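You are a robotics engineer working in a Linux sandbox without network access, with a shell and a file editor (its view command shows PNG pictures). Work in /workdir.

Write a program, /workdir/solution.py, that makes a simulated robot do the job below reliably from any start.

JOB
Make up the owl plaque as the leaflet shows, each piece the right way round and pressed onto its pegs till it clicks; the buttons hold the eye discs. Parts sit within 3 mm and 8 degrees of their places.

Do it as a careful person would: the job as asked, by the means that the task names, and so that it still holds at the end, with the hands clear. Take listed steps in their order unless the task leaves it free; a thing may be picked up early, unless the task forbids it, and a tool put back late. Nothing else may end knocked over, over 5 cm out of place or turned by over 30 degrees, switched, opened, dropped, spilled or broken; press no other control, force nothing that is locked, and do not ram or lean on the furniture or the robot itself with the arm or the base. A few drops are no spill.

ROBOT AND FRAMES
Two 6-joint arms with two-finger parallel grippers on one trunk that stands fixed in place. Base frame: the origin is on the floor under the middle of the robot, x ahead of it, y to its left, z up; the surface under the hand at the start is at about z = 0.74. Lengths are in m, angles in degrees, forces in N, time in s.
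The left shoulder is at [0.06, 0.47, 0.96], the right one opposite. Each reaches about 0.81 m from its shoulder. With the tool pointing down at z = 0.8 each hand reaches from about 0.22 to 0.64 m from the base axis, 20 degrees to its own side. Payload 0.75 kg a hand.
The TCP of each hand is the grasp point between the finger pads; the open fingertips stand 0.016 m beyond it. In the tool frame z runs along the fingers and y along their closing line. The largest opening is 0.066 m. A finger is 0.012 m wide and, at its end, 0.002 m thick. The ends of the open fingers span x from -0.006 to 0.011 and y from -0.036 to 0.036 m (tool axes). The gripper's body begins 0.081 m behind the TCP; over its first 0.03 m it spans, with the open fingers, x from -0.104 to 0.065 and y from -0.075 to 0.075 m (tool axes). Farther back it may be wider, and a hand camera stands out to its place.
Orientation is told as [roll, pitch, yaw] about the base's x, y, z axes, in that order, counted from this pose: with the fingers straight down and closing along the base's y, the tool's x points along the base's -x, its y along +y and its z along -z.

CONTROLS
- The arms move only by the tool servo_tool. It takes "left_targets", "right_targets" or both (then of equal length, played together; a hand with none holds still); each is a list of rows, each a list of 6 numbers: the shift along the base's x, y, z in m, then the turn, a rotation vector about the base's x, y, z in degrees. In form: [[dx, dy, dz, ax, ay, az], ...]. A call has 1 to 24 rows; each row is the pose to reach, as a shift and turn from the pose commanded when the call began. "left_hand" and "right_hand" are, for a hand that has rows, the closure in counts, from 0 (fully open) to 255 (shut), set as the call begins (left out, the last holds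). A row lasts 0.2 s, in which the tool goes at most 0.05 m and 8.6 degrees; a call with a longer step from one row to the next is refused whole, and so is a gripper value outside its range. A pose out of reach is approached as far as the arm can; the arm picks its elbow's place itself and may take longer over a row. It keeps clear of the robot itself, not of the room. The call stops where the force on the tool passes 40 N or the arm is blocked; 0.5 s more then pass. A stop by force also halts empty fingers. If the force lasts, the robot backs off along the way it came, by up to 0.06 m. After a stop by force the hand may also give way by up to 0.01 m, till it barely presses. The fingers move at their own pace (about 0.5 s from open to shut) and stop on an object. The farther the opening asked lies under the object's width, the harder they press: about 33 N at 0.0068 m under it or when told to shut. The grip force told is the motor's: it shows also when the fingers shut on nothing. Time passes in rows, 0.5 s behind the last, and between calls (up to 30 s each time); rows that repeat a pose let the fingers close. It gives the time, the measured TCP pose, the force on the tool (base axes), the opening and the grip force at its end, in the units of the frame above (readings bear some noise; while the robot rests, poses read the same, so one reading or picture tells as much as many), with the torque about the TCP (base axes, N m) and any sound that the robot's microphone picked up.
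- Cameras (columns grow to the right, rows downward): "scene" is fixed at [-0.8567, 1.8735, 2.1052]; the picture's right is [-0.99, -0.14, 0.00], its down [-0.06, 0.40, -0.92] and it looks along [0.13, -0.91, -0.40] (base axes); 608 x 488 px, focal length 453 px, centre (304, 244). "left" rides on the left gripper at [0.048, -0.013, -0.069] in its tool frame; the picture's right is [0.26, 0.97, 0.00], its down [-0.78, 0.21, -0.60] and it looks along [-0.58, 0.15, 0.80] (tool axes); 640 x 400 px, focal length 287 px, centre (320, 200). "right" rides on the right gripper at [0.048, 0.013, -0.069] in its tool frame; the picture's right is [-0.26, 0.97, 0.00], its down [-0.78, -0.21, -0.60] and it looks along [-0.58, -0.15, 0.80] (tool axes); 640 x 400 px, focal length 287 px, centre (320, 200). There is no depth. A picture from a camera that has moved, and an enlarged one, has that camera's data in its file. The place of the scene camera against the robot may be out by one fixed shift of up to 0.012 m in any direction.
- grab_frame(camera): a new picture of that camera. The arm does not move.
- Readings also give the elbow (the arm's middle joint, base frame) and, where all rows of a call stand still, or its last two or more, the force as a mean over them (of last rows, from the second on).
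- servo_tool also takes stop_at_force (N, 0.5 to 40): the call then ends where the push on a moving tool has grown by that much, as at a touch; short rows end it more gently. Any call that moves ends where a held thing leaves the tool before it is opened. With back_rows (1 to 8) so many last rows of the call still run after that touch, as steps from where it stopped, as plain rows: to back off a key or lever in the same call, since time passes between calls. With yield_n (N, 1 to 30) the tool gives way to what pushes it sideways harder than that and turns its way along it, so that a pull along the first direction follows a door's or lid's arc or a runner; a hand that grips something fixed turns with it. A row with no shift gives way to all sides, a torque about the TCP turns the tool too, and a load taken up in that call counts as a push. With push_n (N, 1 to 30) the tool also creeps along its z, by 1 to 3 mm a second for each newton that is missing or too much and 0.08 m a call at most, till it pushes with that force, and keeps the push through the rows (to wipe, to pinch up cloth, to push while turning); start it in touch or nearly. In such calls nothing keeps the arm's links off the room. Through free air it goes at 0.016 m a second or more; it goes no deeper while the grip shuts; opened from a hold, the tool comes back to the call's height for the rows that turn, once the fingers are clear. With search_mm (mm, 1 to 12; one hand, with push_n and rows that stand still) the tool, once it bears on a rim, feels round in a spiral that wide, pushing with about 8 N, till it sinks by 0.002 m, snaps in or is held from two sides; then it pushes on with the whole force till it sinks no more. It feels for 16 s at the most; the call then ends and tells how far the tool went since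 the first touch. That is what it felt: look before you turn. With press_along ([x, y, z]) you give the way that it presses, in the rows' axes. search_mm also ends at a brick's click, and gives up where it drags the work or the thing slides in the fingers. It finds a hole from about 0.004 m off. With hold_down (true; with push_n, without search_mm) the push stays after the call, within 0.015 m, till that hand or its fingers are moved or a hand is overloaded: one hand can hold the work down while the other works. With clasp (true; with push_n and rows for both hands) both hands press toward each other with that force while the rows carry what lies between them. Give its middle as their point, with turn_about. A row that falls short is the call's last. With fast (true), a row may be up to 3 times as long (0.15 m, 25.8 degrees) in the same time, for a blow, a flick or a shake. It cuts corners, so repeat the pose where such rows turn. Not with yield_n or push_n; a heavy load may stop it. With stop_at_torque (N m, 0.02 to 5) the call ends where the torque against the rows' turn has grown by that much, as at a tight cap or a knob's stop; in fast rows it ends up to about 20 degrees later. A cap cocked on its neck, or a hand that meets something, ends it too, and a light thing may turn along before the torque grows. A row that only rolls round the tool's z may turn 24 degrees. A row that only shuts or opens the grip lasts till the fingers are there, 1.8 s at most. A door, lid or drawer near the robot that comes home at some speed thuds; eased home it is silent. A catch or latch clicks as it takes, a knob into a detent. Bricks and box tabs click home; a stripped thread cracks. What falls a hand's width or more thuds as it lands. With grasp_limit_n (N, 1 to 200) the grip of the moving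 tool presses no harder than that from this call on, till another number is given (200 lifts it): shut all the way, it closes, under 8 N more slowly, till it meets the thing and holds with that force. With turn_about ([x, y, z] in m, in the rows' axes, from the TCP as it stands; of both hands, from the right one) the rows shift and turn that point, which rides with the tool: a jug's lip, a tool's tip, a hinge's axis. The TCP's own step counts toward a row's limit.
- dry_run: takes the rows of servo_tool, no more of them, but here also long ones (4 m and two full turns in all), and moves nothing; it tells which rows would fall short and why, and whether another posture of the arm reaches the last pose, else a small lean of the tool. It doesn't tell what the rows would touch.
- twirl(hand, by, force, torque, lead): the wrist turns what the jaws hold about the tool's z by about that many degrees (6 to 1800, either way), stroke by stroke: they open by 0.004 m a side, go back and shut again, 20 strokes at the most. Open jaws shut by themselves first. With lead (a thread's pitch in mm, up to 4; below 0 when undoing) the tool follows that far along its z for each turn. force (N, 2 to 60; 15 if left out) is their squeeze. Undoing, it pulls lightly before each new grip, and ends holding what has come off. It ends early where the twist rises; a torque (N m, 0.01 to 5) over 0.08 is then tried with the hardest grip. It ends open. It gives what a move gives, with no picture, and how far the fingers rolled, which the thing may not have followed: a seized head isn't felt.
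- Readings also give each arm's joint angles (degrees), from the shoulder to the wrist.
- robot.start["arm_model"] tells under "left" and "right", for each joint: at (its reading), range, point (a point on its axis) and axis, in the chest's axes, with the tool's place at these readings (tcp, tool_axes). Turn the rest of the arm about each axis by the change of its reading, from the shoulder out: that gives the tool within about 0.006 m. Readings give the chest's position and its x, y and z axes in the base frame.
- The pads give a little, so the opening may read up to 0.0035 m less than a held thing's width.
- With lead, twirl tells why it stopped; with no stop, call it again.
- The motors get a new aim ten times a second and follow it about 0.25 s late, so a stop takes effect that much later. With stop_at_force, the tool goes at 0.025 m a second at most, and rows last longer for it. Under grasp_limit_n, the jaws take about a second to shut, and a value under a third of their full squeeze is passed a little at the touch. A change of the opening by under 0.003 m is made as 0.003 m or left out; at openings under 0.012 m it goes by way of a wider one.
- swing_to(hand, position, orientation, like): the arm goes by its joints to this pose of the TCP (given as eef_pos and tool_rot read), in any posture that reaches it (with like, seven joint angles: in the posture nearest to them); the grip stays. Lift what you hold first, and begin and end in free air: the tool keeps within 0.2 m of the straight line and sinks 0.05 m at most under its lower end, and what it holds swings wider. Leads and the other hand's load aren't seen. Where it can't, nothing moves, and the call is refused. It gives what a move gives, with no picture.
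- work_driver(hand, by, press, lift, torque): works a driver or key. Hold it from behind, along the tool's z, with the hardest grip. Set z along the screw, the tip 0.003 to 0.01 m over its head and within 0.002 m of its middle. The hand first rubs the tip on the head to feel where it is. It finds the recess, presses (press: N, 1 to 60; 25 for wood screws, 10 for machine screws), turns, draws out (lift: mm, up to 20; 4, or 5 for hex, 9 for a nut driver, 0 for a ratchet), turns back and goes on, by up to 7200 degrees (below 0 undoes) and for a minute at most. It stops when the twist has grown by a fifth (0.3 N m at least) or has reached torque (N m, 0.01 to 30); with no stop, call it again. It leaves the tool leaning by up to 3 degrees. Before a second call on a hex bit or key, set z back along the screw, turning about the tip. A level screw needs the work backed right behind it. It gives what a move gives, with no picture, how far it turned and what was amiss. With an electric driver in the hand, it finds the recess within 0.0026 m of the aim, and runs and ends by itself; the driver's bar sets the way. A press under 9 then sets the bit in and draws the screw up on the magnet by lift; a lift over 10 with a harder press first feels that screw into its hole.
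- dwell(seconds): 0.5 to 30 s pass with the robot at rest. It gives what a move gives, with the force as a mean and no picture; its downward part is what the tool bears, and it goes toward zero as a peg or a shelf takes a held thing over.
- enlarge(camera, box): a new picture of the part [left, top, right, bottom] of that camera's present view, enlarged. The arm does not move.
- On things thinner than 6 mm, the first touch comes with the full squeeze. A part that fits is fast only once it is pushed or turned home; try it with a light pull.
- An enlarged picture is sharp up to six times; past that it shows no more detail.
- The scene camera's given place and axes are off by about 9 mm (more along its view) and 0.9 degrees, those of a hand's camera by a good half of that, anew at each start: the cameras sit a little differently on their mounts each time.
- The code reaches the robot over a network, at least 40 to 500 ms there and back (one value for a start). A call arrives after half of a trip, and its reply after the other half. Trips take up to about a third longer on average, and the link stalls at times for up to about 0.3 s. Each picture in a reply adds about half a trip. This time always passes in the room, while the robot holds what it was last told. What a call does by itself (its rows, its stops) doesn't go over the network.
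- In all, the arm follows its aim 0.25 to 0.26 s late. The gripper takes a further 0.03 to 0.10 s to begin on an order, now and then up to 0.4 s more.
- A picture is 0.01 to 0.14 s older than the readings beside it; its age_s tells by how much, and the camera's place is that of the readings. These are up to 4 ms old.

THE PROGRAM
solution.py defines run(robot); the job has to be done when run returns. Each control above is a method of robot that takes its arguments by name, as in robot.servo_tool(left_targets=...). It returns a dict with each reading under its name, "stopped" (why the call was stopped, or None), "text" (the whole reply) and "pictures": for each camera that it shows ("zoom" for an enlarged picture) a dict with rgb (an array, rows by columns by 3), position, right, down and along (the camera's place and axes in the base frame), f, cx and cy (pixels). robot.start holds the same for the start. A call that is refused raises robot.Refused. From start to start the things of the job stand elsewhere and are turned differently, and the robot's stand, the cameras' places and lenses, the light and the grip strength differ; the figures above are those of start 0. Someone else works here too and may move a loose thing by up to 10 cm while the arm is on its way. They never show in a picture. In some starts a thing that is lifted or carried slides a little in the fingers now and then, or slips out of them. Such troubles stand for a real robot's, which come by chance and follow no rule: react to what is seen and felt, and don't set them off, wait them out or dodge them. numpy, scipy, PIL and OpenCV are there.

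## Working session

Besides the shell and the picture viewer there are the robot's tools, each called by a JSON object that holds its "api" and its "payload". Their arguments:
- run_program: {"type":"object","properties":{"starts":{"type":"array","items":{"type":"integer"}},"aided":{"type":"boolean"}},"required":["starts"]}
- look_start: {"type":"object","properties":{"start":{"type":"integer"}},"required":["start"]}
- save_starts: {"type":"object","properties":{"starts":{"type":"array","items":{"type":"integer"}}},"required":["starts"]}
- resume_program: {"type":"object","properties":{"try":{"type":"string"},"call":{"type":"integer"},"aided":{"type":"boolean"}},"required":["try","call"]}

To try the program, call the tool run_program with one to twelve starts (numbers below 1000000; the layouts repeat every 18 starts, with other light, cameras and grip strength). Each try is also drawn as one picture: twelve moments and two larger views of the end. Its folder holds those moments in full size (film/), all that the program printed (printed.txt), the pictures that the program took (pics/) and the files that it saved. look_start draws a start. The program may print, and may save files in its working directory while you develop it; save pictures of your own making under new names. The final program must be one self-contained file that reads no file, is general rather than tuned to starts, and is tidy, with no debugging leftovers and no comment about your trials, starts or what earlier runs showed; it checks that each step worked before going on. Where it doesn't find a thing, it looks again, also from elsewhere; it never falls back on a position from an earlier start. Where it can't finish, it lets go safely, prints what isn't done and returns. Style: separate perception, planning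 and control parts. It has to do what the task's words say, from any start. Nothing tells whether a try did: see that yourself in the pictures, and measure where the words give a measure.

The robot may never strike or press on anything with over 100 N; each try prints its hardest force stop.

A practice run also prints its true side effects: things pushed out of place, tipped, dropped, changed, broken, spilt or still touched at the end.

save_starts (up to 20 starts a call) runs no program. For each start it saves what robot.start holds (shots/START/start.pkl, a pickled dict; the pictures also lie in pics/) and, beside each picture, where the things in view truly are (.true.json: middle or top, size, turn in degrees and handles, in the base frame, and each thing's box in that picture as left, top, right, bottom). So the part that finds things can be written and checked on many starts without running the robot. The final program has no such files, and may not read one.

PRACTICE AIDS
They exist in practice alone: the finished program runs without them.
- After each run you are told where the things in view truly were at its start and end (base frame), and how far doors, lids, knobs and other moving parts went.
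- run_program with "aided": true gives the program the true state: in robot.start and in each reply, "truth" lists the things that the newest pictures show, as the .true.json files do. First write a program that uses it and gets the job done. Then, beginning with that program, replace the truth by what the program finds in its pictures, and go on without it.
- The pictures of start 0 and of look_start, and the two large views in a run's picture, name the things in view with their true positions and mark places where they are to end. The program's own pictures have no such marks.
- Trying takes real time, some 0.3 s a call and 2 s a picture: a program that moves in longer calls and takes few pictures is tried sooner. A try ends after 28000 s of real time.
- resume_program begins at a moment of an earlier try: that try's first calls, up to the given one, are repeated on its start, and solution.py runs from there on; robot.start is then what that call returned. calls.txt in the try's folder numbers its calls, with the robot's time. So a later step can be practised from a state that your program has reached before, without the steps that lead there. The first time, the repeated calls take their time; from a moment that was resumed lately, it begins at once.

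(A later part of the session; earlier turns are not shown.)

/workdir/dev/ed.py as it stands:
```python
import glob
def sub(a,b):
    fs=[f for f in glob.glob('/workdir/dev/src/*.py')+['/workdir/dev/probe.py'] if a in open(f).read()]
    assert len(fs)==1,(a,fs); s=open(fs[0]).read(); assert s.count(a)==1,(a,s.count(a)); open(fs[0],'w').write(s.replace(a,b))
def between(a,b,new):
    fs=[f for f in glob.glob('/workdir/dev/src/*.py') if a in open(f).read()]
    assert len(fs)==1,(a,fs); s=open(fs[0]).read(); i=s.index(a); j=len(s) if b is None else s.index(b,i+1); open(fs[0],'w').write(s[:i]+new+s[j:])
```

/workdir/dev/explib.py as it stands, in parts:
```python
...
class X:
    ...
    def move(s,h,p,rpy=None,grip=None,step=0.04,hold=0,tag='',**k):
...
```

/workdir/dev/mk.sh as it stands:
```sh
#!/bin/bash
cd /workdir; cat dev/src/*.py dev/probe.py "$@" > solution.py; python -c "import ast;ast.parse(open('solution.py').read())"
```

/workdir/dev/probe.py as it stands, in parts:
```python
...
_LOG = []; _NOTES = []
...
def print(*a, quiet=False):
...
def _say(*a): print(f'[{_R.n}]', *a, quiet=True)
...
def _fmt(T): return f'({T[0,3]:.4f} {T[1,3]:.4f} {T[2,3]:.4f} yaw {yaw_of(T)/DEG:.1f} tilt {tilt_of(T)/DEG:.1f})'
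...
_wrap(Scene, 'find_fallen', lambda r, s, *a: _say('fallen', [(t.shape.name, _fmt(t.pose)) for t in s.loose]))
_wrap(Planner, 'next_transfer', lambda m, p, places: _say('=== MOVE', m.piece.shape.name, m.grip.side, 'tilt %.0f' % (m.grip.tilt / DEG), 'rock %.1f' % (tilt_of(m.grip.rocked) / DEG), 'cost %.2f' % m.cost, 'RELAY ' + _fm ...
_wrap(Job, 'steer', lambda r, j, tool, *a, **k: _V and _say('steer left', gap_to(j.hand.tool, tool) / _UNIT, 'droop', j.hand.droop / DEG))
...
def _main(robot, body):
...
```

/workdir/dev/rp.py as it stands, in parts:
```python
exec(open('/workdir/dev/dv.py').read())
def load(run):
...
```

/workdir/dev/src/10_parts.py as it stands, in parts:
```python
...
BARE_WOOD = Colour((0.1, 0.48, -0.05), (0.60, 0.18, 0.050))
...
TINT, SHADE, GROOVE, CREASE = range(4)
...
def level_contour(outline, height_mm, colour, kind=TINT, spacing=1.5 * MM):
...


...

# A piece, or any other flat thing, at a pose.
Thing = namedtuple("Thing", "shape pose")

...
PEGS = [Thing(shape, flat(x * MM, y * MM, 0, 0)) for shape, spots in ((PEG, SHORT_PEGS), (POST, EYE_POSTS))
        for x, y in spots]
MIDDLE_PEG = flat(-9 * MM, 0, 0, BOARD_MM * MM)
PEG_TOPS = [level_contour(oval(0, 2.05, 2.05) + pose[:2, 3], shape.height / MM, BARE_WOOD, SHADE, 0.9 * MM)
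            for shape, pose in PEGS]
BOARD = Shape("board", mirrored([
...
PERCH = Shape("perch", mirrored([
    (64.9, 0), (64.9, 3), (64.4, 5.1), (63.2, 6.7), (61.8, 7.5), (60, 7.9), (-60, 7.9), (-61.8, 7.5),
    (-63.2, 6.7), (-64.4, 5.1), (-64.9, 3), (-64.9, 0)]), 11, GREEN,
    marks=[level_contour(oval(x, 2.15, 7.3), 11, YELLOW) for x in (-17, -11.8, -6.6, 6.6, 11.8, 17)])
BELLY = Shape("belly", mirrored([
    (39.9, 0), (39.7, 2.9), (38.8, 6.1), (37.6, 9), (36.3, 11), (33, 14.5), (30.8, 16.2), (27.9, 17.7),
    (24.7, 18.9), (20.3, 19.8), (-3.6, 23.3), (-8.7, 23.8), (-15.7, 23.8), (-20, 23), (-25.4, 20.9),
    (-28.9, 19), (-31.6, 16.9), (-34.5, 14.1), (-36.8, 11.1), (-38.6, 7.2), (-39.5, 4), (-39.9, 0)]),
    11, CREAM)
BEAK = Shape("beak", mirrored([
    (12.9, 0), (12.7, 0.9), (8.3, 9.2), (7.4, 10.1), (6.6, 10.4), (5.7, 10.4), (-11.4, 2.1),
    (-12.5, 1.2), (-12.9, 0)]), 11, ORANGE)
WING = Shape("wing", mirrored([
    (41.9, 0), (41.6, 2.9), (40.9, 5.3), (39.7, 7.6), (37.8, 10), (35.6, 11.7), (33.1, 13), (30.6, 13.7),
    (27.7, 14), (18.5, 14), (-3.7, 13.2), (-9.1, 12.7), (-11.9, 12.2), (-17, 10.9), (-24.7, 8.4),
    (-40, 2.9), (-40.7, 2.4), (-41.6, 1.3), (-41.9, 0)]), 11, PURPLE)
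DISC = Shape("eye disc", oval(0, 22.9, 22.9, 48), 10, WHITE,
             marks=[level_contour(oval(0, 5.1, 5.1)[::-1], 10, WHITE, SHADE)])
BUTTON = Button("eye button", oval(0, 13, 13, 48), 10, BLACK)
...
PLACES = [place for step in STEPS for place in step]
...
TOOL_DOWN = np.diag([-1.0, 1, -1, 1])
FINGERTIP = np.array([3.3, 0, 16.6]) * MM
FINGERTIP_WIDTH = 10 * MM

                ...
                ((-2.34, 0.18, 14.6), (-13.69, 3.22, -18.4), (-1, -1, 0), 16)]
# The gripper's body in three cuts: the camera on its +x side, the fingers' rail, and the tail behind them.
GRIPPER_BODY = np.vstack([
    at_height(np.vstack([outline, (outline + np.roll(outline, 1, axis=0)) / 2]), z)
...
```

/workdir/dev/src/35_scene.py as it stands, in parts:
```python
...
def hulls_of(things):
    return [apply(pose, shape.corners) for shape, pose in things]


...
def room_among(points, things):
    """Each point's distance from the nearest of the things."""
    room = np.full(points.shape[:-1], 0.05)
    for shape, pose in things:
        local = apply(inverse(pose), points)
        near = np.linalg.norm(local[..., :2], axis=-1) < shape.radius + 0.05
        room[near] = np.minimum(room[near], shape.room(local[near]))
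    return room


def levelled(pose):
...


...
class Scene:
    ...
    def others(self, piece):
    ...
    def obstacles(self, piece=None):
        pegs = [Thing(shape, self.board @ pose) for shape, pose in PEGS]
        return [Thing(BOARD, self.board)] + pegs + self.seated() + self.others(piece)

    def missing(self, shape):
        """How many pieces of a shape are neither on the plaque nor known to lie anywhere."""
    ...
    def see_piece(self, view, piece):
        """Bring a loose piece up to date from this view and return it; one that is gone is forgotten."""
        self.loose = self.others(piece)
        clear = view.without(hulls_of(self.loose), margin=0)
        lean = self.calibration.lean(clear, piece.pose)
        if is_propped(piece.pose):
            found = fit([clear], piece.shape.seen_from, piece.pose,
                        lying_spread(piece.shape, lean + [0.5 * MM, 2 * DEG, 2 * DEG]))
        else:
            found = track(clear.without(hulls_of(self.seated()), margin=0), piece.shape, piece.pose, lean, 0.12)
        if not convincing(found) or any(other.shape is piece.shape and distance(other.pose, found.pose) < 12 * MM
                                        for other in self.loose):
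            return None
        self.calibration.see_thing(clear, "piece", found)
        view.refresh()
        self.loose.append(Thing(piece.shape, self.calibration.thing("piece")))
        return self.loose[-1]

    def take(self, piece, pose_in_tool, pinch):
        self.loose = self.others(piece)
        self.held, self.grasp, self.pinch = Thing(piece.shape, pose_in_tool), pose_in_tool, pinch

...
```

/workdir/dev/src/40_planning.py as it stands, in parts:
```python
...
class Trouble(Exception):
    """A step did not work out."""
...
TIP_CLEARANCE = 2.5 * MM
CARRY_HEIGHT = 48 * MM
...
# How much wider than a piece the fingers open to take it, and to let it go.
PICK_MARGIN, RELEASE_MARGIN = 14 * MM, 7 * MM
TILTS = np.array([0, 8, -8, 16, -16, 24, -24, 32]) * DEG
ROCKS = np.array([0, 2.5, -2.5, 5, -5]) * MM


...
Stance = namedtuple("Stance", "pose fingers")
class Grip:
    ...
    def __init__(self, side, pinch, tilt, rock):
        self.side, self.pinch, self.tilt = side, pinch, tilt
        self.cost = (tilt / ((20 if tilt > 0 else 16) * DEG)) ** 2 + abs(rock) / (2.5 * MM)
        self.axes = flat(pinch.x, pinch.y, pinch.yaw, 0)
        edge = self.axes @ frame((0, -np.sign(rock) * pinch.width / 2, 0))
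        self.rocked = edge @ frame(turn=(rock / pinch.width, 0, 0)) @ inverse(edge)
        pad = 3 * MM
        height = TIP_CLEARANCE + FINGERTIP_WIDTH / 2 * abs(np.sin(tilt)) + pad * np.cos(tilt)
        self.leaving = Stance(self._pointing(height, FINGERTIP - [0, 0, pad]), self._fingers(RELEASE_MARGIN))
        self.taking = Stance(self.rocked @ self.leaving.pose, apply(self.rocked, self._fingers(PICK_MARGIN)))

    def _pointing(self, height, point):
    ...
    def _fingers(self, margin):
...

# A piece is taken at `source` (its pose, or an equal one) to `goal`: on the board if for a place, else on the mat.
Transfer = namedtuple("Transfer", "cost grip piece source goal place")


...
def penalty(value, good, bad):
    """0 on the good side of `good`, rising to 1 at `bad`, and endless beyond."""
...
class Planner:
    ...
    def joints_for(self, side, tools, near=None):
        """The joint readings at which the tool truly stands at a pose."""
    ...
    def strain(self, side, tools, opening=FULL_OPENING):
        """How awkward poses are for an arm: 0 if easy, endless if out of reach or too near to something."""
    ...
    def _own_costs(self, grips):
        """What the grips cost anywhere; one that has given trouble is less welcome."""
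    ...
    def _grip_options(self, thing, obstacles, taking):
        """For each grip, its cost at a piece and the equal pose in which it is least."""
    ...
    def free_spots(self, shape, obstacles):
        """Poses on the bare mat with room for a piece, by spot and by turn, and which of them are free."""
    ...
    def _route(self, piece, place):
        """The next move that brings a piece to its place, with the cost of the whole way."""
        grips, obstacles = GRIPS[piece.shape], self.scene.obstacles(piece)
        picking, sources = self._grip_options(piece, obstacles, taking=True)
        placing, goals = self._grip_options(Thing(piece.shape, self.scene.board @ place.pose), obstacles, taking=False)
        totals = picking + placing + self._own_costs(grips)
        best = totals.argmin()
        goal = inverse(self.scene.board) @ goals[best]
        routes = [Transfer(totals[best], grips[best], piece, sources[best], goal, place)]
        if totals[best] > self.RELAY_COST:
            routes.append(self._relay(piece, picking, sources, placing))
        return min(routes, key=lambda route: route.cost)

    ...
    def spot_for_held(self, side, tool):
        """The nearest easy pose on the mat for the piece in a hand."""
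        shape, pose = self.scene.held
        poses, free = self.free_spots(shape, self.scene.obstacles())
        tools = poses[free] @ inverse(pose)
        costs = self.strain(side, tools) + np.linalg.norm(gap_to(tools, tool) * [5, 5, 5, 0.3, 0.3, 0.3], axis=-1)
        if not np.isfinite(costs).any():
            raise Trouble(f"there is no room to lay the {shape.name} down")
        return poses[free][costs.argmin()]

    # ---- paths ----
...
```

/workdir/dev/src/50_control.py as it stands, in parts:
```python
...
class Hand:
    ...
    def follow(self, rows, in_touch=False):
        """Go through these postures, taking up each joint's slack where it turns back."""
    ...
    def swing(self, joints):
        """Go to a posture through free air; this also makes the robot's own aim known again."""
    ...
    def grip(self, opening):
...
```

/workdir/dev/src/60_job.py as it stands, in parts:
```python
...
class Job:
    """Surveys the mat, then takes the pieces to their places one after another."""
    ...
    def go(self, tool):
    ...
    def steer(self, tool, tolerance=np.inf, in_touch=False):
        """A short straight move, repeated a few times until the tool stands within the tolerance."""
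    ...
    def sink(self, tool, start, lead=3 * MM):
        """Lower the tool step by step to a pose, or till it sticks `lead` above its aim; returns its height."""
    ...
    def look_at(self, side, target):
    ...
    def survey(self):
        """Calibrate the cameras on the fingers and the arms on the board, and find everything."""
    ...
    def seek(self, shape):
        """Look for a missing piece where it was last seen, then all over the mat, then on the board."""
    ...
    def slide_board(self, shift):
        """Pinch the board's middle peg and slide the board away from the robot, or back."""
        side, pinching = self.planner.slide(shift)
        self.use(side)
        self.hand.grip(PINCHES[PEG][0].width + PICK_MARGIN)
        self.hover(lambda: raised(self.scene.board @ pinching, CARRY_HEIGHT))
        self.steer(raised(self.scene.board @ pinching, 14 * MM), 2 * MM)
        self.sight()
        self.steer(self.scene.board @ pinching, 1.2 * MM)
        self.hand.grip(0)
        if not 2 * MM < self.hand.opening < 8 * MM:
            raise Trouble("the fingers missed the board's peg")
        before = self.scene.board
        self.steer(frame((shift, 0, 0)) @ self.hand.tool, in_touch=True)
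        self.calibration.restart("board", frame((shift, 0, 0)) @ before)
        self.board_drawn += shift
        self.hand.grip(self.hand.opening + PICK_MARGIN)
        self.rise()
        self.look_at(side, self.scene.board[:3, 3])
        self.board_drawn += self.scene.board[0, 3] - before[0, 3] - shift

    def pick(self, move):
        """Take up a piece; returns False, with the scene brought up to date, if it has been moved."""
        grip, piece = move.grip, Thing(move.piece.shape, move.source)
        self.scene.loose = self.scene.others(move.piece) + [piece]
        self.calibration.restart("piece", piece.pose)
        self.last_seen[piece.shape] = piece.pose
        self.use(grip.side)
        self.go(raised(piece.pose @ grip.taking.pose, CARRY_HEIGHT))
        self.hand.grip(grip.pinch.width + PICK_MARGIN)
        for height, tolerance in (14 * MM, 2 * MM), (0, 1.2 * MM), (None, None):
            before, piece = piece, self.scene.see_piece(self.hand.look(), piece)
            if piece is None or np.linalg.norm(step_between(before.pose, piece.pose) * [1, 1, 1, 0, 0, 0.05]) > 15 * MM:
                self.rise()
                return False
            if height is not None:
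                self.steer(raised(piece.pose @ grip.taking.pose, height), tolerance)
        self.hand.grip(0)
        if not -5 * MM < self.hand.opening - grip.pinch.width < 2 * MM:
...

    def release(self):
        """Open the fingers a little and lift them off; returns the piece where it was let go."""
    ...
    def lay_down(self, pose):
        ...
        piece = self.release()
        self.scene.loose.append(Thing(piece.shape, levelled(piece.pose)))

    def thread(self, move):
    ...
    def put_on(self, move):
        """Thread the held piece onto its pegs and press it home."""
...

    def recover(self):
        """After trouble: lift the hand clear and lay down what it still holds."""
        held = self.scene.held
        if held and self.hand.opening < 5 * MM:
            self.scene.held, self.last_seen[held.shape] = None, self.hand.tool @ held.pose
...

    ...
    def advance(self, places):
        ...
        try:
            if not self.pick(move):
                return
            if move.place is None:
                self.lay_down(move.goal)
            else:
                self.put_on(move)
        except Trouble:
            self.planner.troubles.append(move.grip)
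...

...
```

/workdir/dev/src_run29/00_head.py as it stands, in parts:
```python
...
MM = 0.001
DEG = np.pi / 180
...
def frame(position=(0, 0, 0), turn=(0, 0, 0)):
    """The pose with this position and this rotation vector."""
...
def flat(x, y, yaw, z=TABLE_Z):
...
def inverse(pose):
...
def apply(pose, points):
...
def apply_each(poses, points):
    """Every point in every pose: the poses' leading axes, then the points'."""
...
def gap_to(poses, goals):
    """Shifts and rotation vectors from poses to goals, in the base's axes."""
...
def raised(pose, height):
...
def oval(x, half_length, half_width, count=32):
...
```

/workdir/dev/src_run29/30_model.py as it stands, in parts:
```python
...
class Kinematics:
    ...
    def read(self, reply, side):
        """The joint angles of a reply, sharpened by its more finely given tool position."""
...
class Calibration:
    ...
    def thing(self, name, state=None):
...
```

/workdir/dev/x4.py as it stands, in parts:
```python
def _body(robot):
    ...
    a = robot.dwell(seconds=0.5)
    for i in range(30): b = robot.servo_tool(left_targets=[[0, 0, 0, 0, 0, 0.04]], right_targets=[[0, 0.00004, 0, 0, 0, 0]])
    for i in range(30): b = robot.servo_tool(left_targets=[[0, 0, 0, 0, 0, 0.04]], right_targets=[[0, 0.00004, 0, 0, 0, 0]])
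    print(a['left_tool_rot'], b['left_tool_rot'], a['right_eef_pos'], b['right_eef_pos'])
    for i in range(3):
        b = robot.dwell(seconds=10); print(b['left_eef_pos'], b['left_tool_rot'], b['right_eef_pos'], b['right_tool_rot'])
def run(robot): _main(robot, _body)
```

View /tmp/v/a.png

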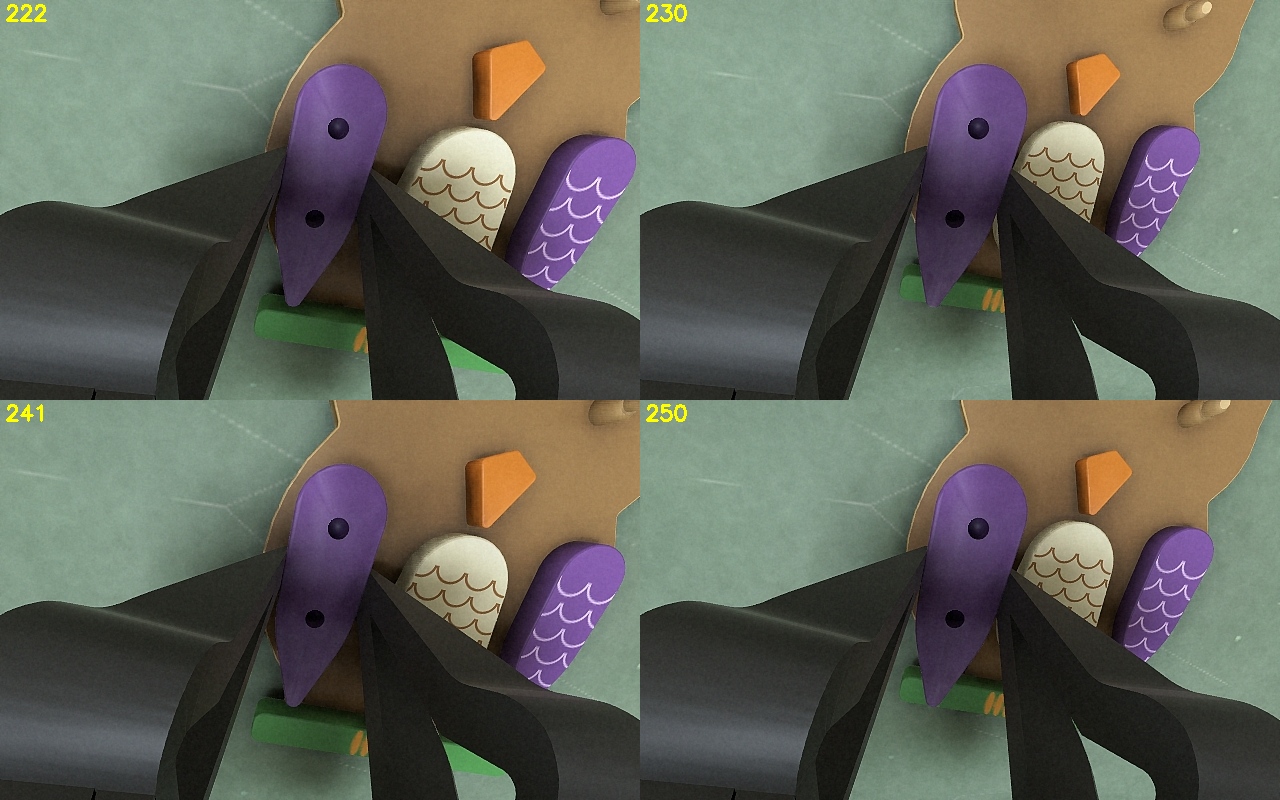

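```bash
cd /workdir; cat > /tmp/t27.py <<'EOF'
exec(open('/workdir/dev/dv.py').read())
for d in ('030_start3','029_start7','021_start3'):
    log=pickle.load(open(f'runs/{d}/log.pkl','rb'))[0]
    for i,(name,a,r,p) in enumerate(log):
        if 'left the tool' in str(r.get('stopped')):
            for j in (i-2,i-1,i):
                n,a,r,p=log[j]; t=np.array(a.get('left_targets',[[0]*6]))
                print(d,j+1,n,len(t),np.round(t[-1],3),r.get('clock'),r.get('left_eef_pos'),r.get('left_tool_rot'),r.get('left_gripper_width'),r.get('heard'))
            print(r['text'][:300].replace('\n',' | '))
EOF
python /tmp/t27.py; grep -A16 "held thing left.*\['" runs/029_start7/printed.txt | grep -E "piece|stock" | cut -c1-100; grep -B8 "held thing left.*\['" runs/029_start7/printed.txt | grep -E "piece|MOVE"|cut -c1-120;  grep -B8 -A25 "held thing left.*\['" runs/021_start3/printed.txt | grep -E "piece|MOVE|left the|fallen"|cut -c1-140; ls runs/030_start3/pics | wc -l; ls runs/030_start3/pics | head -8
```

```text
030_start3 223 servo_tool 4 [0. 0. 0. 0. 0. 0.] 307.1 [0.4447, 0.2833, 0.7561] [-0.7, -0.6, -146.8] 0.0262 None
030_start3 224 servo_tool 5 [ 0.01 -0.    0.06 -0.86 -1.98 -0.38] 308.7 [0.4457, 0.2838, 0.8061] [-0.5, -0.5, -147.1] 0.0262 None
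030_start3 225 servo_tool 18 [ -0.07  -0.19  -0.01  -0.62   2.28 130.12] 312.1 [0.4185, 0.1608, 0.8047] [-0.8, 0.8, -63.8] 0.0 None
clock: 312.1 | left_eef_pos: [0.4185, 0.1608, 0.8047] | left_tool_rot: [-0.8, 0.8, -63.8] | left_contact_force: [-0.9, 0.7, 0.1] | left_torque: [-0.14, -0.1, 0.01] | left_gripper_width: 0.0 | left_gripper_force: 20.1 | left_joint angles: [40.6, 36.2, 0.0, 86.7, 0.5, 58.2, -23.5] | left_elbow: [0.231, 0.324, 1.167] | 
029_start7 88 grab_frame 1 [0 0 0 0 0 0] None None None None None
029_start7 89 servo_tool 4 [0. 0. 0. 0. 0. 0.] 143.5 [0.3747, 0.0839, 0.7587] [-0.6, 0.0, -115.7] 0.0447 None
029_start7 90 servo_tool 5 [-0.    0.    0.05  0.33  0.13 -0.13] 145.4 [0.3742, 0.0853, 0.8051] [-0.8, 0.1, -115.6] 0.0 None
clock: 145.4 | left_eef_pos: [0.3742, 0.0853, 0.8051] | left_tool_rot: [-0.8, 0.1, -115.6] | left_contact_force: [2.4, -2.4, 0.5] | left_torque: [0.1, 0.18, 0.01] | left_gripper_width: 0.0 | left_gripper_force: 26.0 | left_joint angles: [50.6, 39.9, 0.0, 79.5, 0.3, 61.4, -65.2] | left_elbow: [0.211, 0.2861, 1.1519]
021_start3 106 grab_frame 1 [0 0 0 0 0 0] None None None None None
021_start3 107 servo_tool 4 [0. 0. 0. 0. 0. 0.] 166.7 [0.3796, 0.1626, 0.7585] [-0.2, 0.8, -44.9] 0.0456 None
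021_start3 108 servo_tool 5 [ 0.   -0.    0.06 -1.26 -1.41 -0.16] 169.0 [0.379, 0.1642, 0.8068] [-0.2, 0.7, -44.8] 0.0 None
clock: 169.0 | left_eef_pos: [0.379, 0.1642, 0.8068] | left_tool_rot: [-0.2, 0.7, -44.8] | left_contact_force: [-1.3, 1.4, -1.1] | left_torque: [-0.2, -0.08, 0.04] | left_gripper_width: 0.0 | left_gripper_force: 19.0 | left_joint angles: [43.7, 30.9, 0.0, 96.2, 0.2, 53.7, -1.3] | left_elbow: [0.208, 0.328, 1.1868] | 
[103] stock [('eye button', '(0.3628 -0.2997 0.7400 yaw 0.0 tilt 0.0)'), ('eye disc', '(0.5830 0.221
[106] piece belly (0.3688 0.0809 0.7400 yaw 58.6 tilt 0.0) seen 0.88 agr 1.00 tipz 50.2
[108] piece belly (0.3684 0.0807 0.7400 yaw 58.6 tilt 0.0) seen 0.96 agr 0.90 tipz 18.4
[110] piece belly (0.3687 0.0806 0.7400 yaw 58.6 tilt 0.0) seen 0.98 agr 0.87 tipz 3.8
[77] === MOVE belly left tilt 0 rock 0.0 cost 2.10 RELAY (0.2900 0.0200 0.7400 yaw 90.0 tilt 0.0) clock 126.6
[81] piece belly (0.3759 0.0824 0.7400 yaw 66.4 tilt 0.0) seen 1.00 agr 0.96 tipz 40.7
[83] piece belly (0.3752 0.0824 0.7400 yaw 66.3 tilt 0.0) seen 0.94 agr 0.95 tipz 15.6
[88] piece belly (0.3751 0.0824 0.7400 yaw 66.3 tilt 0.0) seen 1.00 agr 0.87 tipz 0.7
[102] piece belly (0.3776 0.1604 0.7400 yaw -51.6 tilt 0.0) seen 1.00 agr 0.96 tipz 42.2
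[104] piece belly (0.3771 0.1606 0.7400 yaw -51.6 tilt 0.0) seen 1.00 agr 0.90 tipz 17.4
[106] piece belly (0.3766 0.1610 0.7400 yaw -51.6 tilt 0.0) seen 1.00 agr 0.88 tipz 2.1
  [108] servo_tool stopped=stopped in row 5 (left hand): the held thing left the tool; the commanded pose is now the measured one ['stopped 
Trying again: the left arm was stopped: stopped in row 5 (left hand): the held thing left the tool; the commanded pose is now the measured o
[121] === MOVE belly left tilt 0 rock 0.0 cost 0.03  clock None
[124] piece belly (0.3578 0.1814 0.7400 yaw -51.4 tilt 0.0) seen 1.00 agr 0.96 tipz 48.5
[126] piece belly (0.3574 0.1815 0.7400 yaw -51.3 tilt 0.0) seen 1.00 agr 0.90 tipz 15.8
[129] piece belly (0.3570 0.1819 0.7400 yaw -51.2 tilt 0.0) seen 1.00 agr 0.88 tipz 2.1
674
000_left.json
000_left.png
000_right.json
000_right.png
000_scene.json
000_scene.png
005_left.json
005_left.png
```

```bash
cd /workdir; cp -r dev/src dev/src_run30; python - <<'EOF'
exec(open('/workdir/dev/ed.py').read())
sub('''# A piece, or any other flat thing, at a pose.
Thing = namedtuple("Thing", "shape pose")''','''# A piece, or any other flat thing, at a pose. Upside down, a piece has the same outline and keeps its pose.
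Thing = namedtuple("Thing", "shape pose upturned", defaults=[False])''')
sub('''PEG_TOPS = [level_contour(oval(0, 2.05, 2.05) + pose[:2, 3], shape.height / MM, BARE_WOOD, SHADE, 0.9 * MM)
            for shape, pose in PEGS]''','''PEG_TOPS = [level_contour(oval(0, 2.05, 2.05) + peg.pose[:2, 3], peg.shape.height / MM, BARE_WOOD, SHADE, 0.9 * MM)
            for peg in PEGS]''')
sub("return [apply(pose, shape.corners) for shape, pose in things]","return [apply(thing.pose, thing.shape.corners) for thing in things]")
sub('''    for shape, pose in things:
        local = apply(inverse(pose), points)
        near = np.linalg.norm(local[..., :2], axis=-1) < shape.radius + 0.05
        room[near] = np.minimum(room[near], shape.room(local[near]))''','''    for thing in things:
        local = apply(inverse(thing.pose), points)
        near = np.linalg.norm(local[..., :2], axis=-1) < thing.shape.radius + 0.05
        room[near] = np.minimum(room[near], thing.shape.room(local[near]))''')
sub("pegs = [Thing(shape, self.board @ pose) for shape, pose in PEGS]","pegs = [peg._replace(pose=self.board @ peg.pose) for peg in PEGS]")
sub("= Thing(piece.shape, pose_in_tool), pose_in_tool, pinch","= piece._replace(pose=pose_in_tool), pose_in_tool, pinch")
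sub("self.loose.append(Thing(piece.shape, self.calibration.thing(\"piece\")))","self.loose.append(piece._replace(pose=self.calibration.thing(\"piece\")))")
sub('''        shape, pose = self.scene.held
        poses, free = self.free_spots(shape, self.scene.obstacles())
        tools = poses[free] @ inverse(pose)
        costs = self.strain(side, tools) + np.linalg.norm(gap_to(tools, tool) * [5, 5, 5, 0.3, 0.3, 0.3], axis=-1)
        if not np.isfinite(costs).any():
            raise Trouble(f"there is no room to lay the {shape.name} down")
        return poses[free][costs.argmin()]
''','''        return self._easiest_spot(side, tool, inverse(self.scene.held.pose)[None])

    def _easiest_spot(self, side, tool, way):
        """The free pose for the held piece at which the tool passes most easily through the poses of `way`."""
        shape, obstacles = self.scene.held.shape, self.scene.obstacles()
        poses, free = self.free_spots(shape, obstacles)
        tools = poses[free] @ way[:, None]
        room = room_among(apply_each(tools, GRIPPER_BODY), obstacles).min(axis=-1)
        costs = (self.strain(side, tools) + penalty(room, 30 * MM, 10 * MM)).max(axis=0)
        costs += np.linalg.norm(gap_to(tools[0], tool) * [5, 5, 5, 0.3, 0.3, 0.3], axis=-1)
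        if not np.isfinite(costs).any():
            raise Trouble(f"there is no room to lay the {shape.name} down")
        return poses[free][costs.argmin()]

    def turning_way(self, side, tool):
        """The tool's poses that swing the held piece over its lower end, and the pose in which it then lies."""
        shape, pinch = self.scene.held.shape, self.scene.pinch
        length = -apply(inverse(flat(pinch.x, pinch.y, pinch.yaw)), shape.corners)[:, 0].min()
        pads = flat(pinch.x, -pinch.y, np.pi - pinch.yaw, 0)
        arc = [((length + 20 * MM) * (0.9 - np.sin(angle)), 0, max(length * np.cos(angle), 10 * MM))
               for angle in np.linspace(0, 65 * DEG, 12)]
        way = np.array([pads @ frame(point, (0, LAYING_TILT, 0)) @ TOOL_DOWN @ frame(-PADS) for point in arc])
        spot = self._easiest_spot(side, tool, way[[0, -1]])
        return spot @ way, spot
''')
sub('''ROCKS = np.array''','''# A piece is turned over by taking it with the first lean and standing it on the mat with the second.
TURNING_TILT, LAYING_TILT = TILTS[-1], -45 * DEG
ROCKS = np.array''')
sub('''        pad = 3 * MM
        height = TIP_CLEARANCE + FINGERTIP_WIDTH / 2 * abs(np.sin(tilt)) + pad * np.cos(tilt)
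        self.leaving = Stance(self._pointing(height, FINGERTIP - [0, 0, pad]), self._fingers(RELEASE_MARGIN))''',
'''        height = TIP_CLEARANCE + FINGERTIP_WIDTH / 2 * abs(np.sin(tilt)) + (FINGERTIP - PADS)[2] * np.cos(tilt)
        self.leaving = Stance(self._pointing(height, PADS), self._fingers(RELEASE_MARGIN))''')
sub('''FINGERTIP = np.array([3.3, 0, 16.6]) * MM
''','''FINGERTIP, PADS = np.array([(3.3, 0, 16.6), (3.3, 0, 13.6)]) * MM
''')
sub('''# The gripper's body in three cuts: the camera on its +x side, the fingers' rail, and the tail behind them.
GRIPPER_BODY = np.vstack([''','''# The gripper's body: the front of the camera on its +x side, then three cuts with the fingers' rail and the tail.
GRIPPER_BODY = np.vstack([np.array([(63, 20, -56), (63, 0, -56), (63, -20, -56)]) * MM] + [''')
sub('''        shape, pose = self.scene.held
        piece = Thing(shape, self.hand.tool @ pose)
        self.hand.grip(self.hand.opening + 2 * MM + RELEASE_MARGIN)
        self.scene.held, self.last_seen[shape] = None, piece.pose''','''        piece = self.scene.held._replace(pose=self.hand.tool @ self.scene.held.pose)
        self.hand.grip(self.hand.opening + 2 * MM + RELEASE_MARGIN)
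        self.scene.held, self.last_seen[piece.shape] = None, piece.pose''')
sub('''        self.scene.loose.append(Thing(piece.shape, levelled(piece.pose)))
''','''        self.scene.loose.append(piece._replace(pose=levelled(piece.pose)))

    def turn_over(self):
        """Stand the held piece on its end, and draw it over that end as it swings in a light grip."""
        side = self.hand.side
        self.steer(raised(self.hand.tool, self.scene.held.shape.radius))
        way, spot = self.planner.turning_way(side, self.hand.tool)
        self.go(raised(way[0], CARRY_HEIGHT))
        self.steer(raised(way[0], 8 * MM), 2 * MM)
        touch = self.sink(raised(way[0], -8 * MM), 16 * MM) - 8 * MM
        self.hand.grip(self.hand.opening - LIGHT_SQUEEZE)
        joints = np.tile(self.hand.joints, (len(way), 1))
        self.hand.follow(self.planner.joints_for(side, raised(way, touch - 3 * MM), joints), in_touch=True)
        self.scene.loose.append(Thing(self.release().shape, spot))
        self.steer(raised(self.hand.tool, 20 * MM))
''')
sub('''PICK_MARGIN, RELEASE_MARGIN = 14 * MM, 7 * MM
''','''PICK_MARGIN, RELEASE_MARGIN = 14 * MM, 7 * MM
# How much narrower than a piece the fingers are set to hold it firmly, and to let it swing.
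FIRM_SQUEEZE, LIGHT_SQUEEZE = 8 * MM, 1.5 * MM
''')
sub("grip, piece = move.grip, Thing(move.piece.shape, move.source)","grip, piece = move.grip, move.piece._replace(pose=move.source)")
sub('''        self.hand.grip(0)
        if not -5 * MM < self.hand.opening - grip.pinch.width < 2 * MM:''','''        self.hand.grip(grip.pinch.width - FIRM_SQUEEZE)
        if not -5 * MM < self.hand.opening - grip.pinch.width < 2 * MM:''')
sub("if held and self.hand.opening < 5 * MM:","if held and self.hand.opening < self.scene.pinch.width - 6 * MM:")
sub('''        placing, goals = self._grip_options(Thing(piece.shape, self.scene.board @ place.pose), obstacles, taking=False)
        totals = picking + placing + self._own_costs(grips)
        best = totals.argmin()
        goal = inverse(self.scene.board) @ goals[best]
''','''        if piece.upturned:
            placing = np.array([0 if grip.tilt == TURNING_TILT and grip.rock == 0 else np.inf for grip in grips])
            goals, place = [None] * len(grips), None
        else:
            placing, goals = self._grip_options(piece._replace(pose=self.scene.board @ place.pose), obstacles, False)
            goals = inverse(self.scene.board) @ goals
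        totals = picking + placing + self._own_costs(grips)
        best = totals.argmin()
''')
sub("sources[best], goal, place)]","sources[best], goals[best], place)]")
sub("self.side, self.pinch, self.tilt = side, pinch, tilt","self.side, self.pinch, self.tilt, self.rock = side, pinch, tilt, rock")
sub('''# A piece is taken at `source` (its pose, or an equal one) to `goal`: on the board if for a place, else on the mat.
''','''# A piece is taken at `source` (its pose, or an equal one) to `goal`: on the board if for a place, else on the mat.
# Without a goal it is taken to be turned over.
''')
sub('''            if not self.pick(move):
                return
            if move.place is None:
                self.lay_down(move.goal)
            else:
                self.put_on(move)
''','''            self.carry_out(move)
''')
sub('''    def recover(self):''','''    def carry_out(self, move):
        if not self.pick(move):
            return
        if move.goal is None:
            self.turn_over()
        elif move.place is None:
            self.lay_down(move.goal)
        else:
            self.put_on(move)

    def recover(self):''')
sub("""'RELAY ' + _fmt(m.goal) if m.place is None else ''""","""'TURN' if m.goal is None else 'RELAY ' + _fmt(m.goal) if m.place is None else ''""")
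EOF
cat > dev/x10.py <<'EOF'


def _flip_all(r):
    j = Job(r); j.survey()
    for shape in (WING, BUTTON, BEAK, PERCH, BELLY, DISC):
        if j.scene.missing(shape): j.seek(shape)
        place = next(p for p in PLACES if p.shape is shape)
        piece = next(t for t in j.scene.loose if t.shape is shape)
        j.scene.loose = j.scene.others(piece) + [piece._replace(upturned=True)]
        for k in range(4):
            try:
                piece = [t for t in j.scene.loose if t.shape is shape and t.upturned]
                if not piece: break
                m = j.planner._route(piece[0], place); _say('MOVE', shape.name, m.grip.side, m.grip.tilt / DEG, m.cost, m.goal is None)
                j.carry_out(m)
                if m.goal is None and not j.scene.loose[-1].upturned:
                    _say('TURNED', shape.name, _fmt(j.scene.loose[-1].pose)); j.look_at(j.hand.side, j.scene.loose[-1].pose[:3, 3])
                    print(shape.name, r.n, [t for t in _LOG[-1][2].get('truth', []) if shape.name in t['name']])
            except Trouble as t:
                print('trouble', t); j.recover()
def run(robot): _main(robot, _flip_all)
EOF
dev/mk.sh dev/x10.py
```

```text
(no output)
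```

{"api": "run_program", "payload": {"starts": [13], "aided": true}}

```text
start 13: the program ran to its end; ended at 548 s after 331 calls; force stops 0; side effects: none; picture: runs/031_start13/film.png
truly, at the start (base frame, m): owl back board middle [0.383, -0.112, 0.753], turned 111.0 degrees; eye disc middle [0.442, 0.044, 0.745], turned -113.0 degrees; eye disc middle [0.377, -0.364, 0.745], turned 154.0 degrees; owl perch middle [0.303, -0.41, 0.745], turned 73.0 degrees; owl belly middle [0.27, 0.075, 0.745], turned -61.0 degrees; owl beak middle [0.299, 0.158, 0.745], turned -36.0 degrees; owl wing middle [0.42, 0.136, 0.745], turned -124.0 degrees; owl wing middle [0.469, -0.325, 0.745], turned 8.0 degrees; eye button middle [0.381, -0.451, 0.745], turned -56.0 degrees; owl leaflet middle [0.632, -0.13, 0.873], turned -90.0 degrees
truly, at the end (base frame, m): 
truly, parts that move: pink mailer right back ear turns from 90 (shut) to 0 (open) degrees: 0 at the start, 0 to 0 on the way, 0 at the end; pink mailer right lid wing turns from 90 (shut) to 0 (open) degrees: 0 at the start, 0 to 0 on the way, 0 at the end; pink mailer back wall turns from 90 (shut) to 0 (open) degrees: -0 at the start, -0 to -0 on the way, -0 at the end; pink mailer lid turns from 90 (shut) to 0 (open) degrees: -0 at the start, -0 to -0 on the way, -0 at the end; pink mailer front wall turns from 90 (shut) to 0 (open) degrees: 0 at the start, 0 to 0 on the way, 0 at the end; pink mailer right inner wall turns from 90 (shut) to 0 (open) degrees: 0 at the start, 0 to 0 on the way, 0 at the end; pink mailer right wall top turns from 90 (shut) to 0 (open) degrees: 0 at the start, 0 to 0 on the way, 0 at the end; pink mailer right outer wall turns from 90 (shut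) to 0 (open) degrees: -0 at the start, -0 to -0 on the way, -0 at the end
wing 66 [{'name': 'owl wing', 'centre': [0.44, 0.206, 0.745], 'size': [0.028, 0.084, 0.011], 'yaw': -30.0, 'tilt': 180, 'foot_top_z': [0.74, 0.751]}, {'name': 'owl wing', 'centre': [0.469, -0.325, 0.745], 'size': [0.028, 0.084, 0.011], 'yaw': 8.0, 'tilt': 0, 'foot_top_z': [0.74, 0.751]}, {'name': 'pink mailer right lid wing', 'centre': [0.396, 0.565, 0.741], 'handles': [[0.408, 0.542, 0.741]], 'moves': 'turns', 'axis': [-1.0, 0.0, 0.0], 'pivot': [0.393, 0.588, 0.741], 'now': 0.0, 'shut_open': [90.0, 0.0]}]
trouble the right arm was stopped: out of reach
trouble the right arm was stopped: out of reach
trouble the right arm was stopped: out of reach
trouble the right arm was stopped: out of reach
trouble the left arm was stopped: out of reach
trouble the left arm was stopped: out of reach
trouble the left arm was stopped: out of reach
trouble the left arm was stopped: out of reach
perch 284 [{'name': 'owl perch', 'centre': [0.338, -0.312, 0.745], 'size': [0.13, 0.016, 0.011], 'yaw': -150.0, 'tilt': 180, 'foot_top_z': [0.74, 0.751]}]
trouble the fingers missed the belly
eye disc 331 []
```

```bash
cd /workdir; grep -v "board \|stock" runs/031_start13/log.txt | cut -c1-260 | sed -n '1,40p'; echo ...; grep -v "board \|stock" runs/031_start13/log.txt | cut -c1-200 | tail -32
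```

```text
[29] MOVE wing left 32.0 2.6291396648428726 True
[33] grip 0.0412 -> 0.041 0.0
[34] piece wing (0.4198 0.1332 0.7400 yaw -34.0 tilt 0.0) seen 1.00 agr 0.98 tipz 57.7
[36] piece wing (0.4220 0.1322 0.7400 yaw -34.0 tilt 0.0) seen 1.00 agr 0.97 tipz 17.4
[39] piece wing (0.4236 0.1314 0.7400 yaw -34.0 tilt 0.0) seen 1.00 agr 0.97 tipz 6.5
[40] grip 0.0192 -> 0.0262 33.1
[51] sink to 5.7 off [-1.11  1.05 -5.71  0.32  0.13 -0.32] F [-3.   1.6  8.4]
[52] grip 0.0247 -> 0.0266 11.4
[54] grip 0.036 -> 0.0357 0.1
[56] TURNED wing (0.4400 0.2000 0.7400 yaw -120.0 tilt 0.0)
wing 66 [{'name': 'owl wing', 'centre': [0.44, 0.206, 0.745], 'size': [0.028, 0.084, 0.011], 'yaw': -30.0, 'tilt': 180, 'foot_top_z': [0.74, 0.751]}, {'name': 'owl wing', 'centre': [0.469, -0.325, 0.745], 'size': [0.028, 0.084, 0.011], 'yaw': 8.0, 'tilt': 0, '
[66] MOVE eye button right 32.0 2.5600391748757096 True
[69] grip 0.04 -> 0.0399 0.0
[70] piece eye button (0.2598 -0.2817 0.7400 yaw 39.6 tilt 0.0) seen 1.00 agr 0.99 tipz 49.8
[75] piece eye button (0.2599 -0.2817 0.7400 yaw 40.6 tilt 0.0) seen 1.00 agr 0.95 tipz 18.9
[79] piece eye button (0.2600 -0.2816 0.7400 yaw 40.6 tilt 0.0) seen 1.00 agr 0.96 tipz 4.3
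[80] grip 0.018 -> 0.0247 32.7
  [83] servo_tool stopped=None ["right hand out of reach, approached as far as the arm can: row 9 (row 9: the arm can't take that pose from this posture; short by 0.004 m and 2.0 degrees)"]
trouble the right arm was stopped: out of reach
[87] held True [-0.69 -0.19  0.3  -0.17  0.37 -0.  ] 
[91] sink to 0.4 off [-0.99  0.44 -0.44 -0.09  0.14  0.24] F [-4.8 -4.2  4.8]
[92] grip 0.0337 -> 0.0338 0.0
[93] MOVE eye button right 32.0 2.5600941393640633 True
[95] grip 0.04 -> 0.0395 0.0
[96] piece eye button (0.3207 -0.2498 0.7400 yaw 46.3 tilt 0.0) seen 1.00 agr 0.98 tipz 53.0
[98] piece eye button (0.3209 -0.2499 0.7400 yaw 46.8 tilt 0.0) seen 1.00 agr 0.99 tipz 19.0
[101] piece eye button (0.3209 -0.2498 0.7400 yaw 48.0 tilt 0.0) seen 1.00 agr 0.94 tipz 4.5
[102] grip 0.018 -> 0.0247 32.2
  [105] servo_tool stopped=None ["right hand out of reach, approached as far as the arm can: row 10 (row 10: the arm can't take that pose from this posture; short by 0.019 m and 7.0 degrees)"]
trouble the right arm was stopped: out of reach
[109] held True [ 0.06 -0.17  0.19 -0.02  0.16  0.  ] 
[113] sink to 1.2 off [ 1.19 -0.19 -1.15 -0.19 -0.14 -0.11] F [-3.3 -1.8  5.7]
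[114] grip 0.0337 -> 0.0338 0.2
[115] MOVE eye button right 32.0 2.5600950456274942 True
[117] grip 0.04 -> 0.0399 0.1
[118] piece eye button (0.3184 -0.2497 0.7400 yaw 49.8 tilt 0.0) seen 1.00 agr 1.00 tipz 54.5
[121] piece eye button (0.3185 -0.2497 0.7400 yaw 49.8 tilt 0.0) seen 1.00 agr 0.96 tipz 18.3
[124] piece eye button (0.3186 -0.2498 0.7400 yaw 47.2 tilt 0.0) seen 1.00 agr 0.94 tipz 3.8
[125] grip 0.018 -> 0.0247 32.3
  [128] servo_tool stopped=None ["right hand out of reach, approached as far as the arm can: row 10 (row 10: the arm can't take that pose from this posture; short by 0.021 m and 7.0 degrees)"]
...
[248] sink to 1.8 off [-0.34 -0.06 -1.81 -0.15  0.28  0.08] F [-1.6  0.9  2.4]
[249] grip 0.0272 -> 0.027 0.1
[250] MOVE perch right 32.0 2.562469653017941 True
[253] grip 0.03 -> 0.0296 0.2
[254] piece perch (0.3067 -0.4112 0.7400 yaw 73.1 tilt 0.0) seen 1.00 agr 0.76 tipz 48.3
[256] piece perch (0.3067 -0.4112 0.7400 yaw 73.1 tilt 0.0) seen 0.94 agr 0.76 tipz 17.7
[258] piece perch (0.3065 -0.4111 0.7400 yaw 73.1 tilt 0.0) seen 0.90 agr 0.82 tipz 3.7
[259] grip 0.008 -> 0.0152 25.8
[269] sink to 7.3 off [-1.76 -0.15 -7.31 -0.22  0.56  0.46] F [-0.5 -1.   9. ]
[270] grip 0.0137 -> 0.0156 8.2
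[272] grip 0.0246 -> 0.0243 0.1
[274] TURNED perch (0.3500 -0.3100 0.7400 yaw -150.0 tilt 0.0)
perch 284 [{'name': 'owl perch', 'centre': [0.338, -0.312, 0.745], 'size': [0.13, 0.016, 0.011], 'yaw': -150.0, 'tilt': 180, 'foot_top_z': [0.74, 0.751]}]
[284] MOVE belly left 32.0 2.5750991222560633 True
[287] grip 0.061 -> 0.0612 0.2
[288] piece belly (0.2726 0.0727 0.7400 yaw 28.9 tilt 0.0) seen 1.00 agr 0.71 tipz 44.4
[292] piece belly (0.2726 0.0725 0.7400 yaw 29.0 tilt 0.0) seen 1.00 agr 0.91 tipz 19.5
[294] piece belly (0.2724 0.0728 0.7400 yaw 29.0 tilt 0.0) seen 1.00 agr 0.87 tipz 6.5
[295] grip 0.039 -> 0.0391 0.1
trouble the fingers missed the belly
[296] grip 0.0461 -> 0.046 0.1
[298] MOVE eye disc right 32.0 2.5600002739091767 True
[301] grip 0.0596 -> 0.0597 0.0
[302] piece eye disc (0.3799 -0.3644 0.7400 yaw 21.7 tilt 0.0) seen 1.00 agr 1.00 tipz 45.5
[304] piece eye disc (0.3800 -0.3645 0.7400 yaw 20.6 tilt 0.0) seen 1.00 agr 0.97 tipz 17.7
[306] piece eye disc (0.3802 -0.3644 0.7400 yaw 20.4 tilt 0.0) seen 1.00 agr 0.99 tipz 4.3
[307] grip 0.0376 -> 0.0445 32.7
[316] sink to 9.4 off [-1.56 -1.46 -9.37 -0.12  0.37 -0.08] F [-6.7 -5.   9.4]
[317] grip 0.043 -> 0.0448 8.5
[319] grip 0.0535 -> 0.0536 0.1
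[321] TURNED eye disc (0.4400 -0.2500 0.7400 yaw 150.0 tilt 0.0)
eye disc 331 []
```

```bash
cd /workdir; ls; ls dev dev/src; wc -l dev/src/*.py; cat dev/mk.sh; cat dev/ed.py
```

```text
dev
pics
runs
shots
solution.py
start0
dev:
ba1.py
brief.sh
cal1.py
common.py
ctl0.py
data
dv.py
e1.py
e2.py
e3.py
e4.py
e5.py
ed.py
explib.py
fing.py
harvest.py
held.py
kin.py
layouts.py
leaf.py
mk.sh
outl.py
outl2.py
probe.py
resid.py
rp.py
show.py
src
src_ctx3
src_ctx5
src_run21
src_run22
src_run29
src_run30
tr.py
x1.py
x10.py
x2.py
x3.py
x4.py
x5.py
x6.py
x7.py
x8.py
x9.py

dev/src:
00_head.py
10_parts.py
20_perception.py
25_finding.py
30_model.py
35_scene.py
40_planning.py
50_control.py
60_job.py
  126 dev/src/00_head.py
  208 dev/src/10_parts.py
  198 dev/src/20_perception.py
   98 dev/src/25_finding.py
  184 dev/src/30_model.py
  158 dev/src/35_scene.py
  339 dev/src/40_planning.py
  111 dev/src/50_control.py
  379 dev/src/60_job.py
 1801 total
#!/bin/bash
cd /workdir; cat dev/src/*.py dev/probe.py "$@" > solution.py; python -c "import ast;ast.parse(open('solution.py').read())"
import glob
def sub(a,b):
    fs=[f for f in glob.glob('/workdir/dev/src/*.py')+['/workdir/dev/probe.py'] if a in open(f).read()]
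    assert len(fs)==1,(a,fs); s=open(fs[0]).read(); assert s.count(a)==1,(a,s.count(a)); open(fs[0],'w').write(s.replace(a,b))
def between(a,b,new):
    fs=[f for f in glob.glob('/workdir/dev/src/*.py') if a in open(f).read()]
    assert len(fs)==1,(a,fs); s=open(fs[0]).read(); i=s.index(a); j=len(s) if b is None else s.index(b,i+1); open(fs[0],'w').write(s[:i]+new+s[j:])
```

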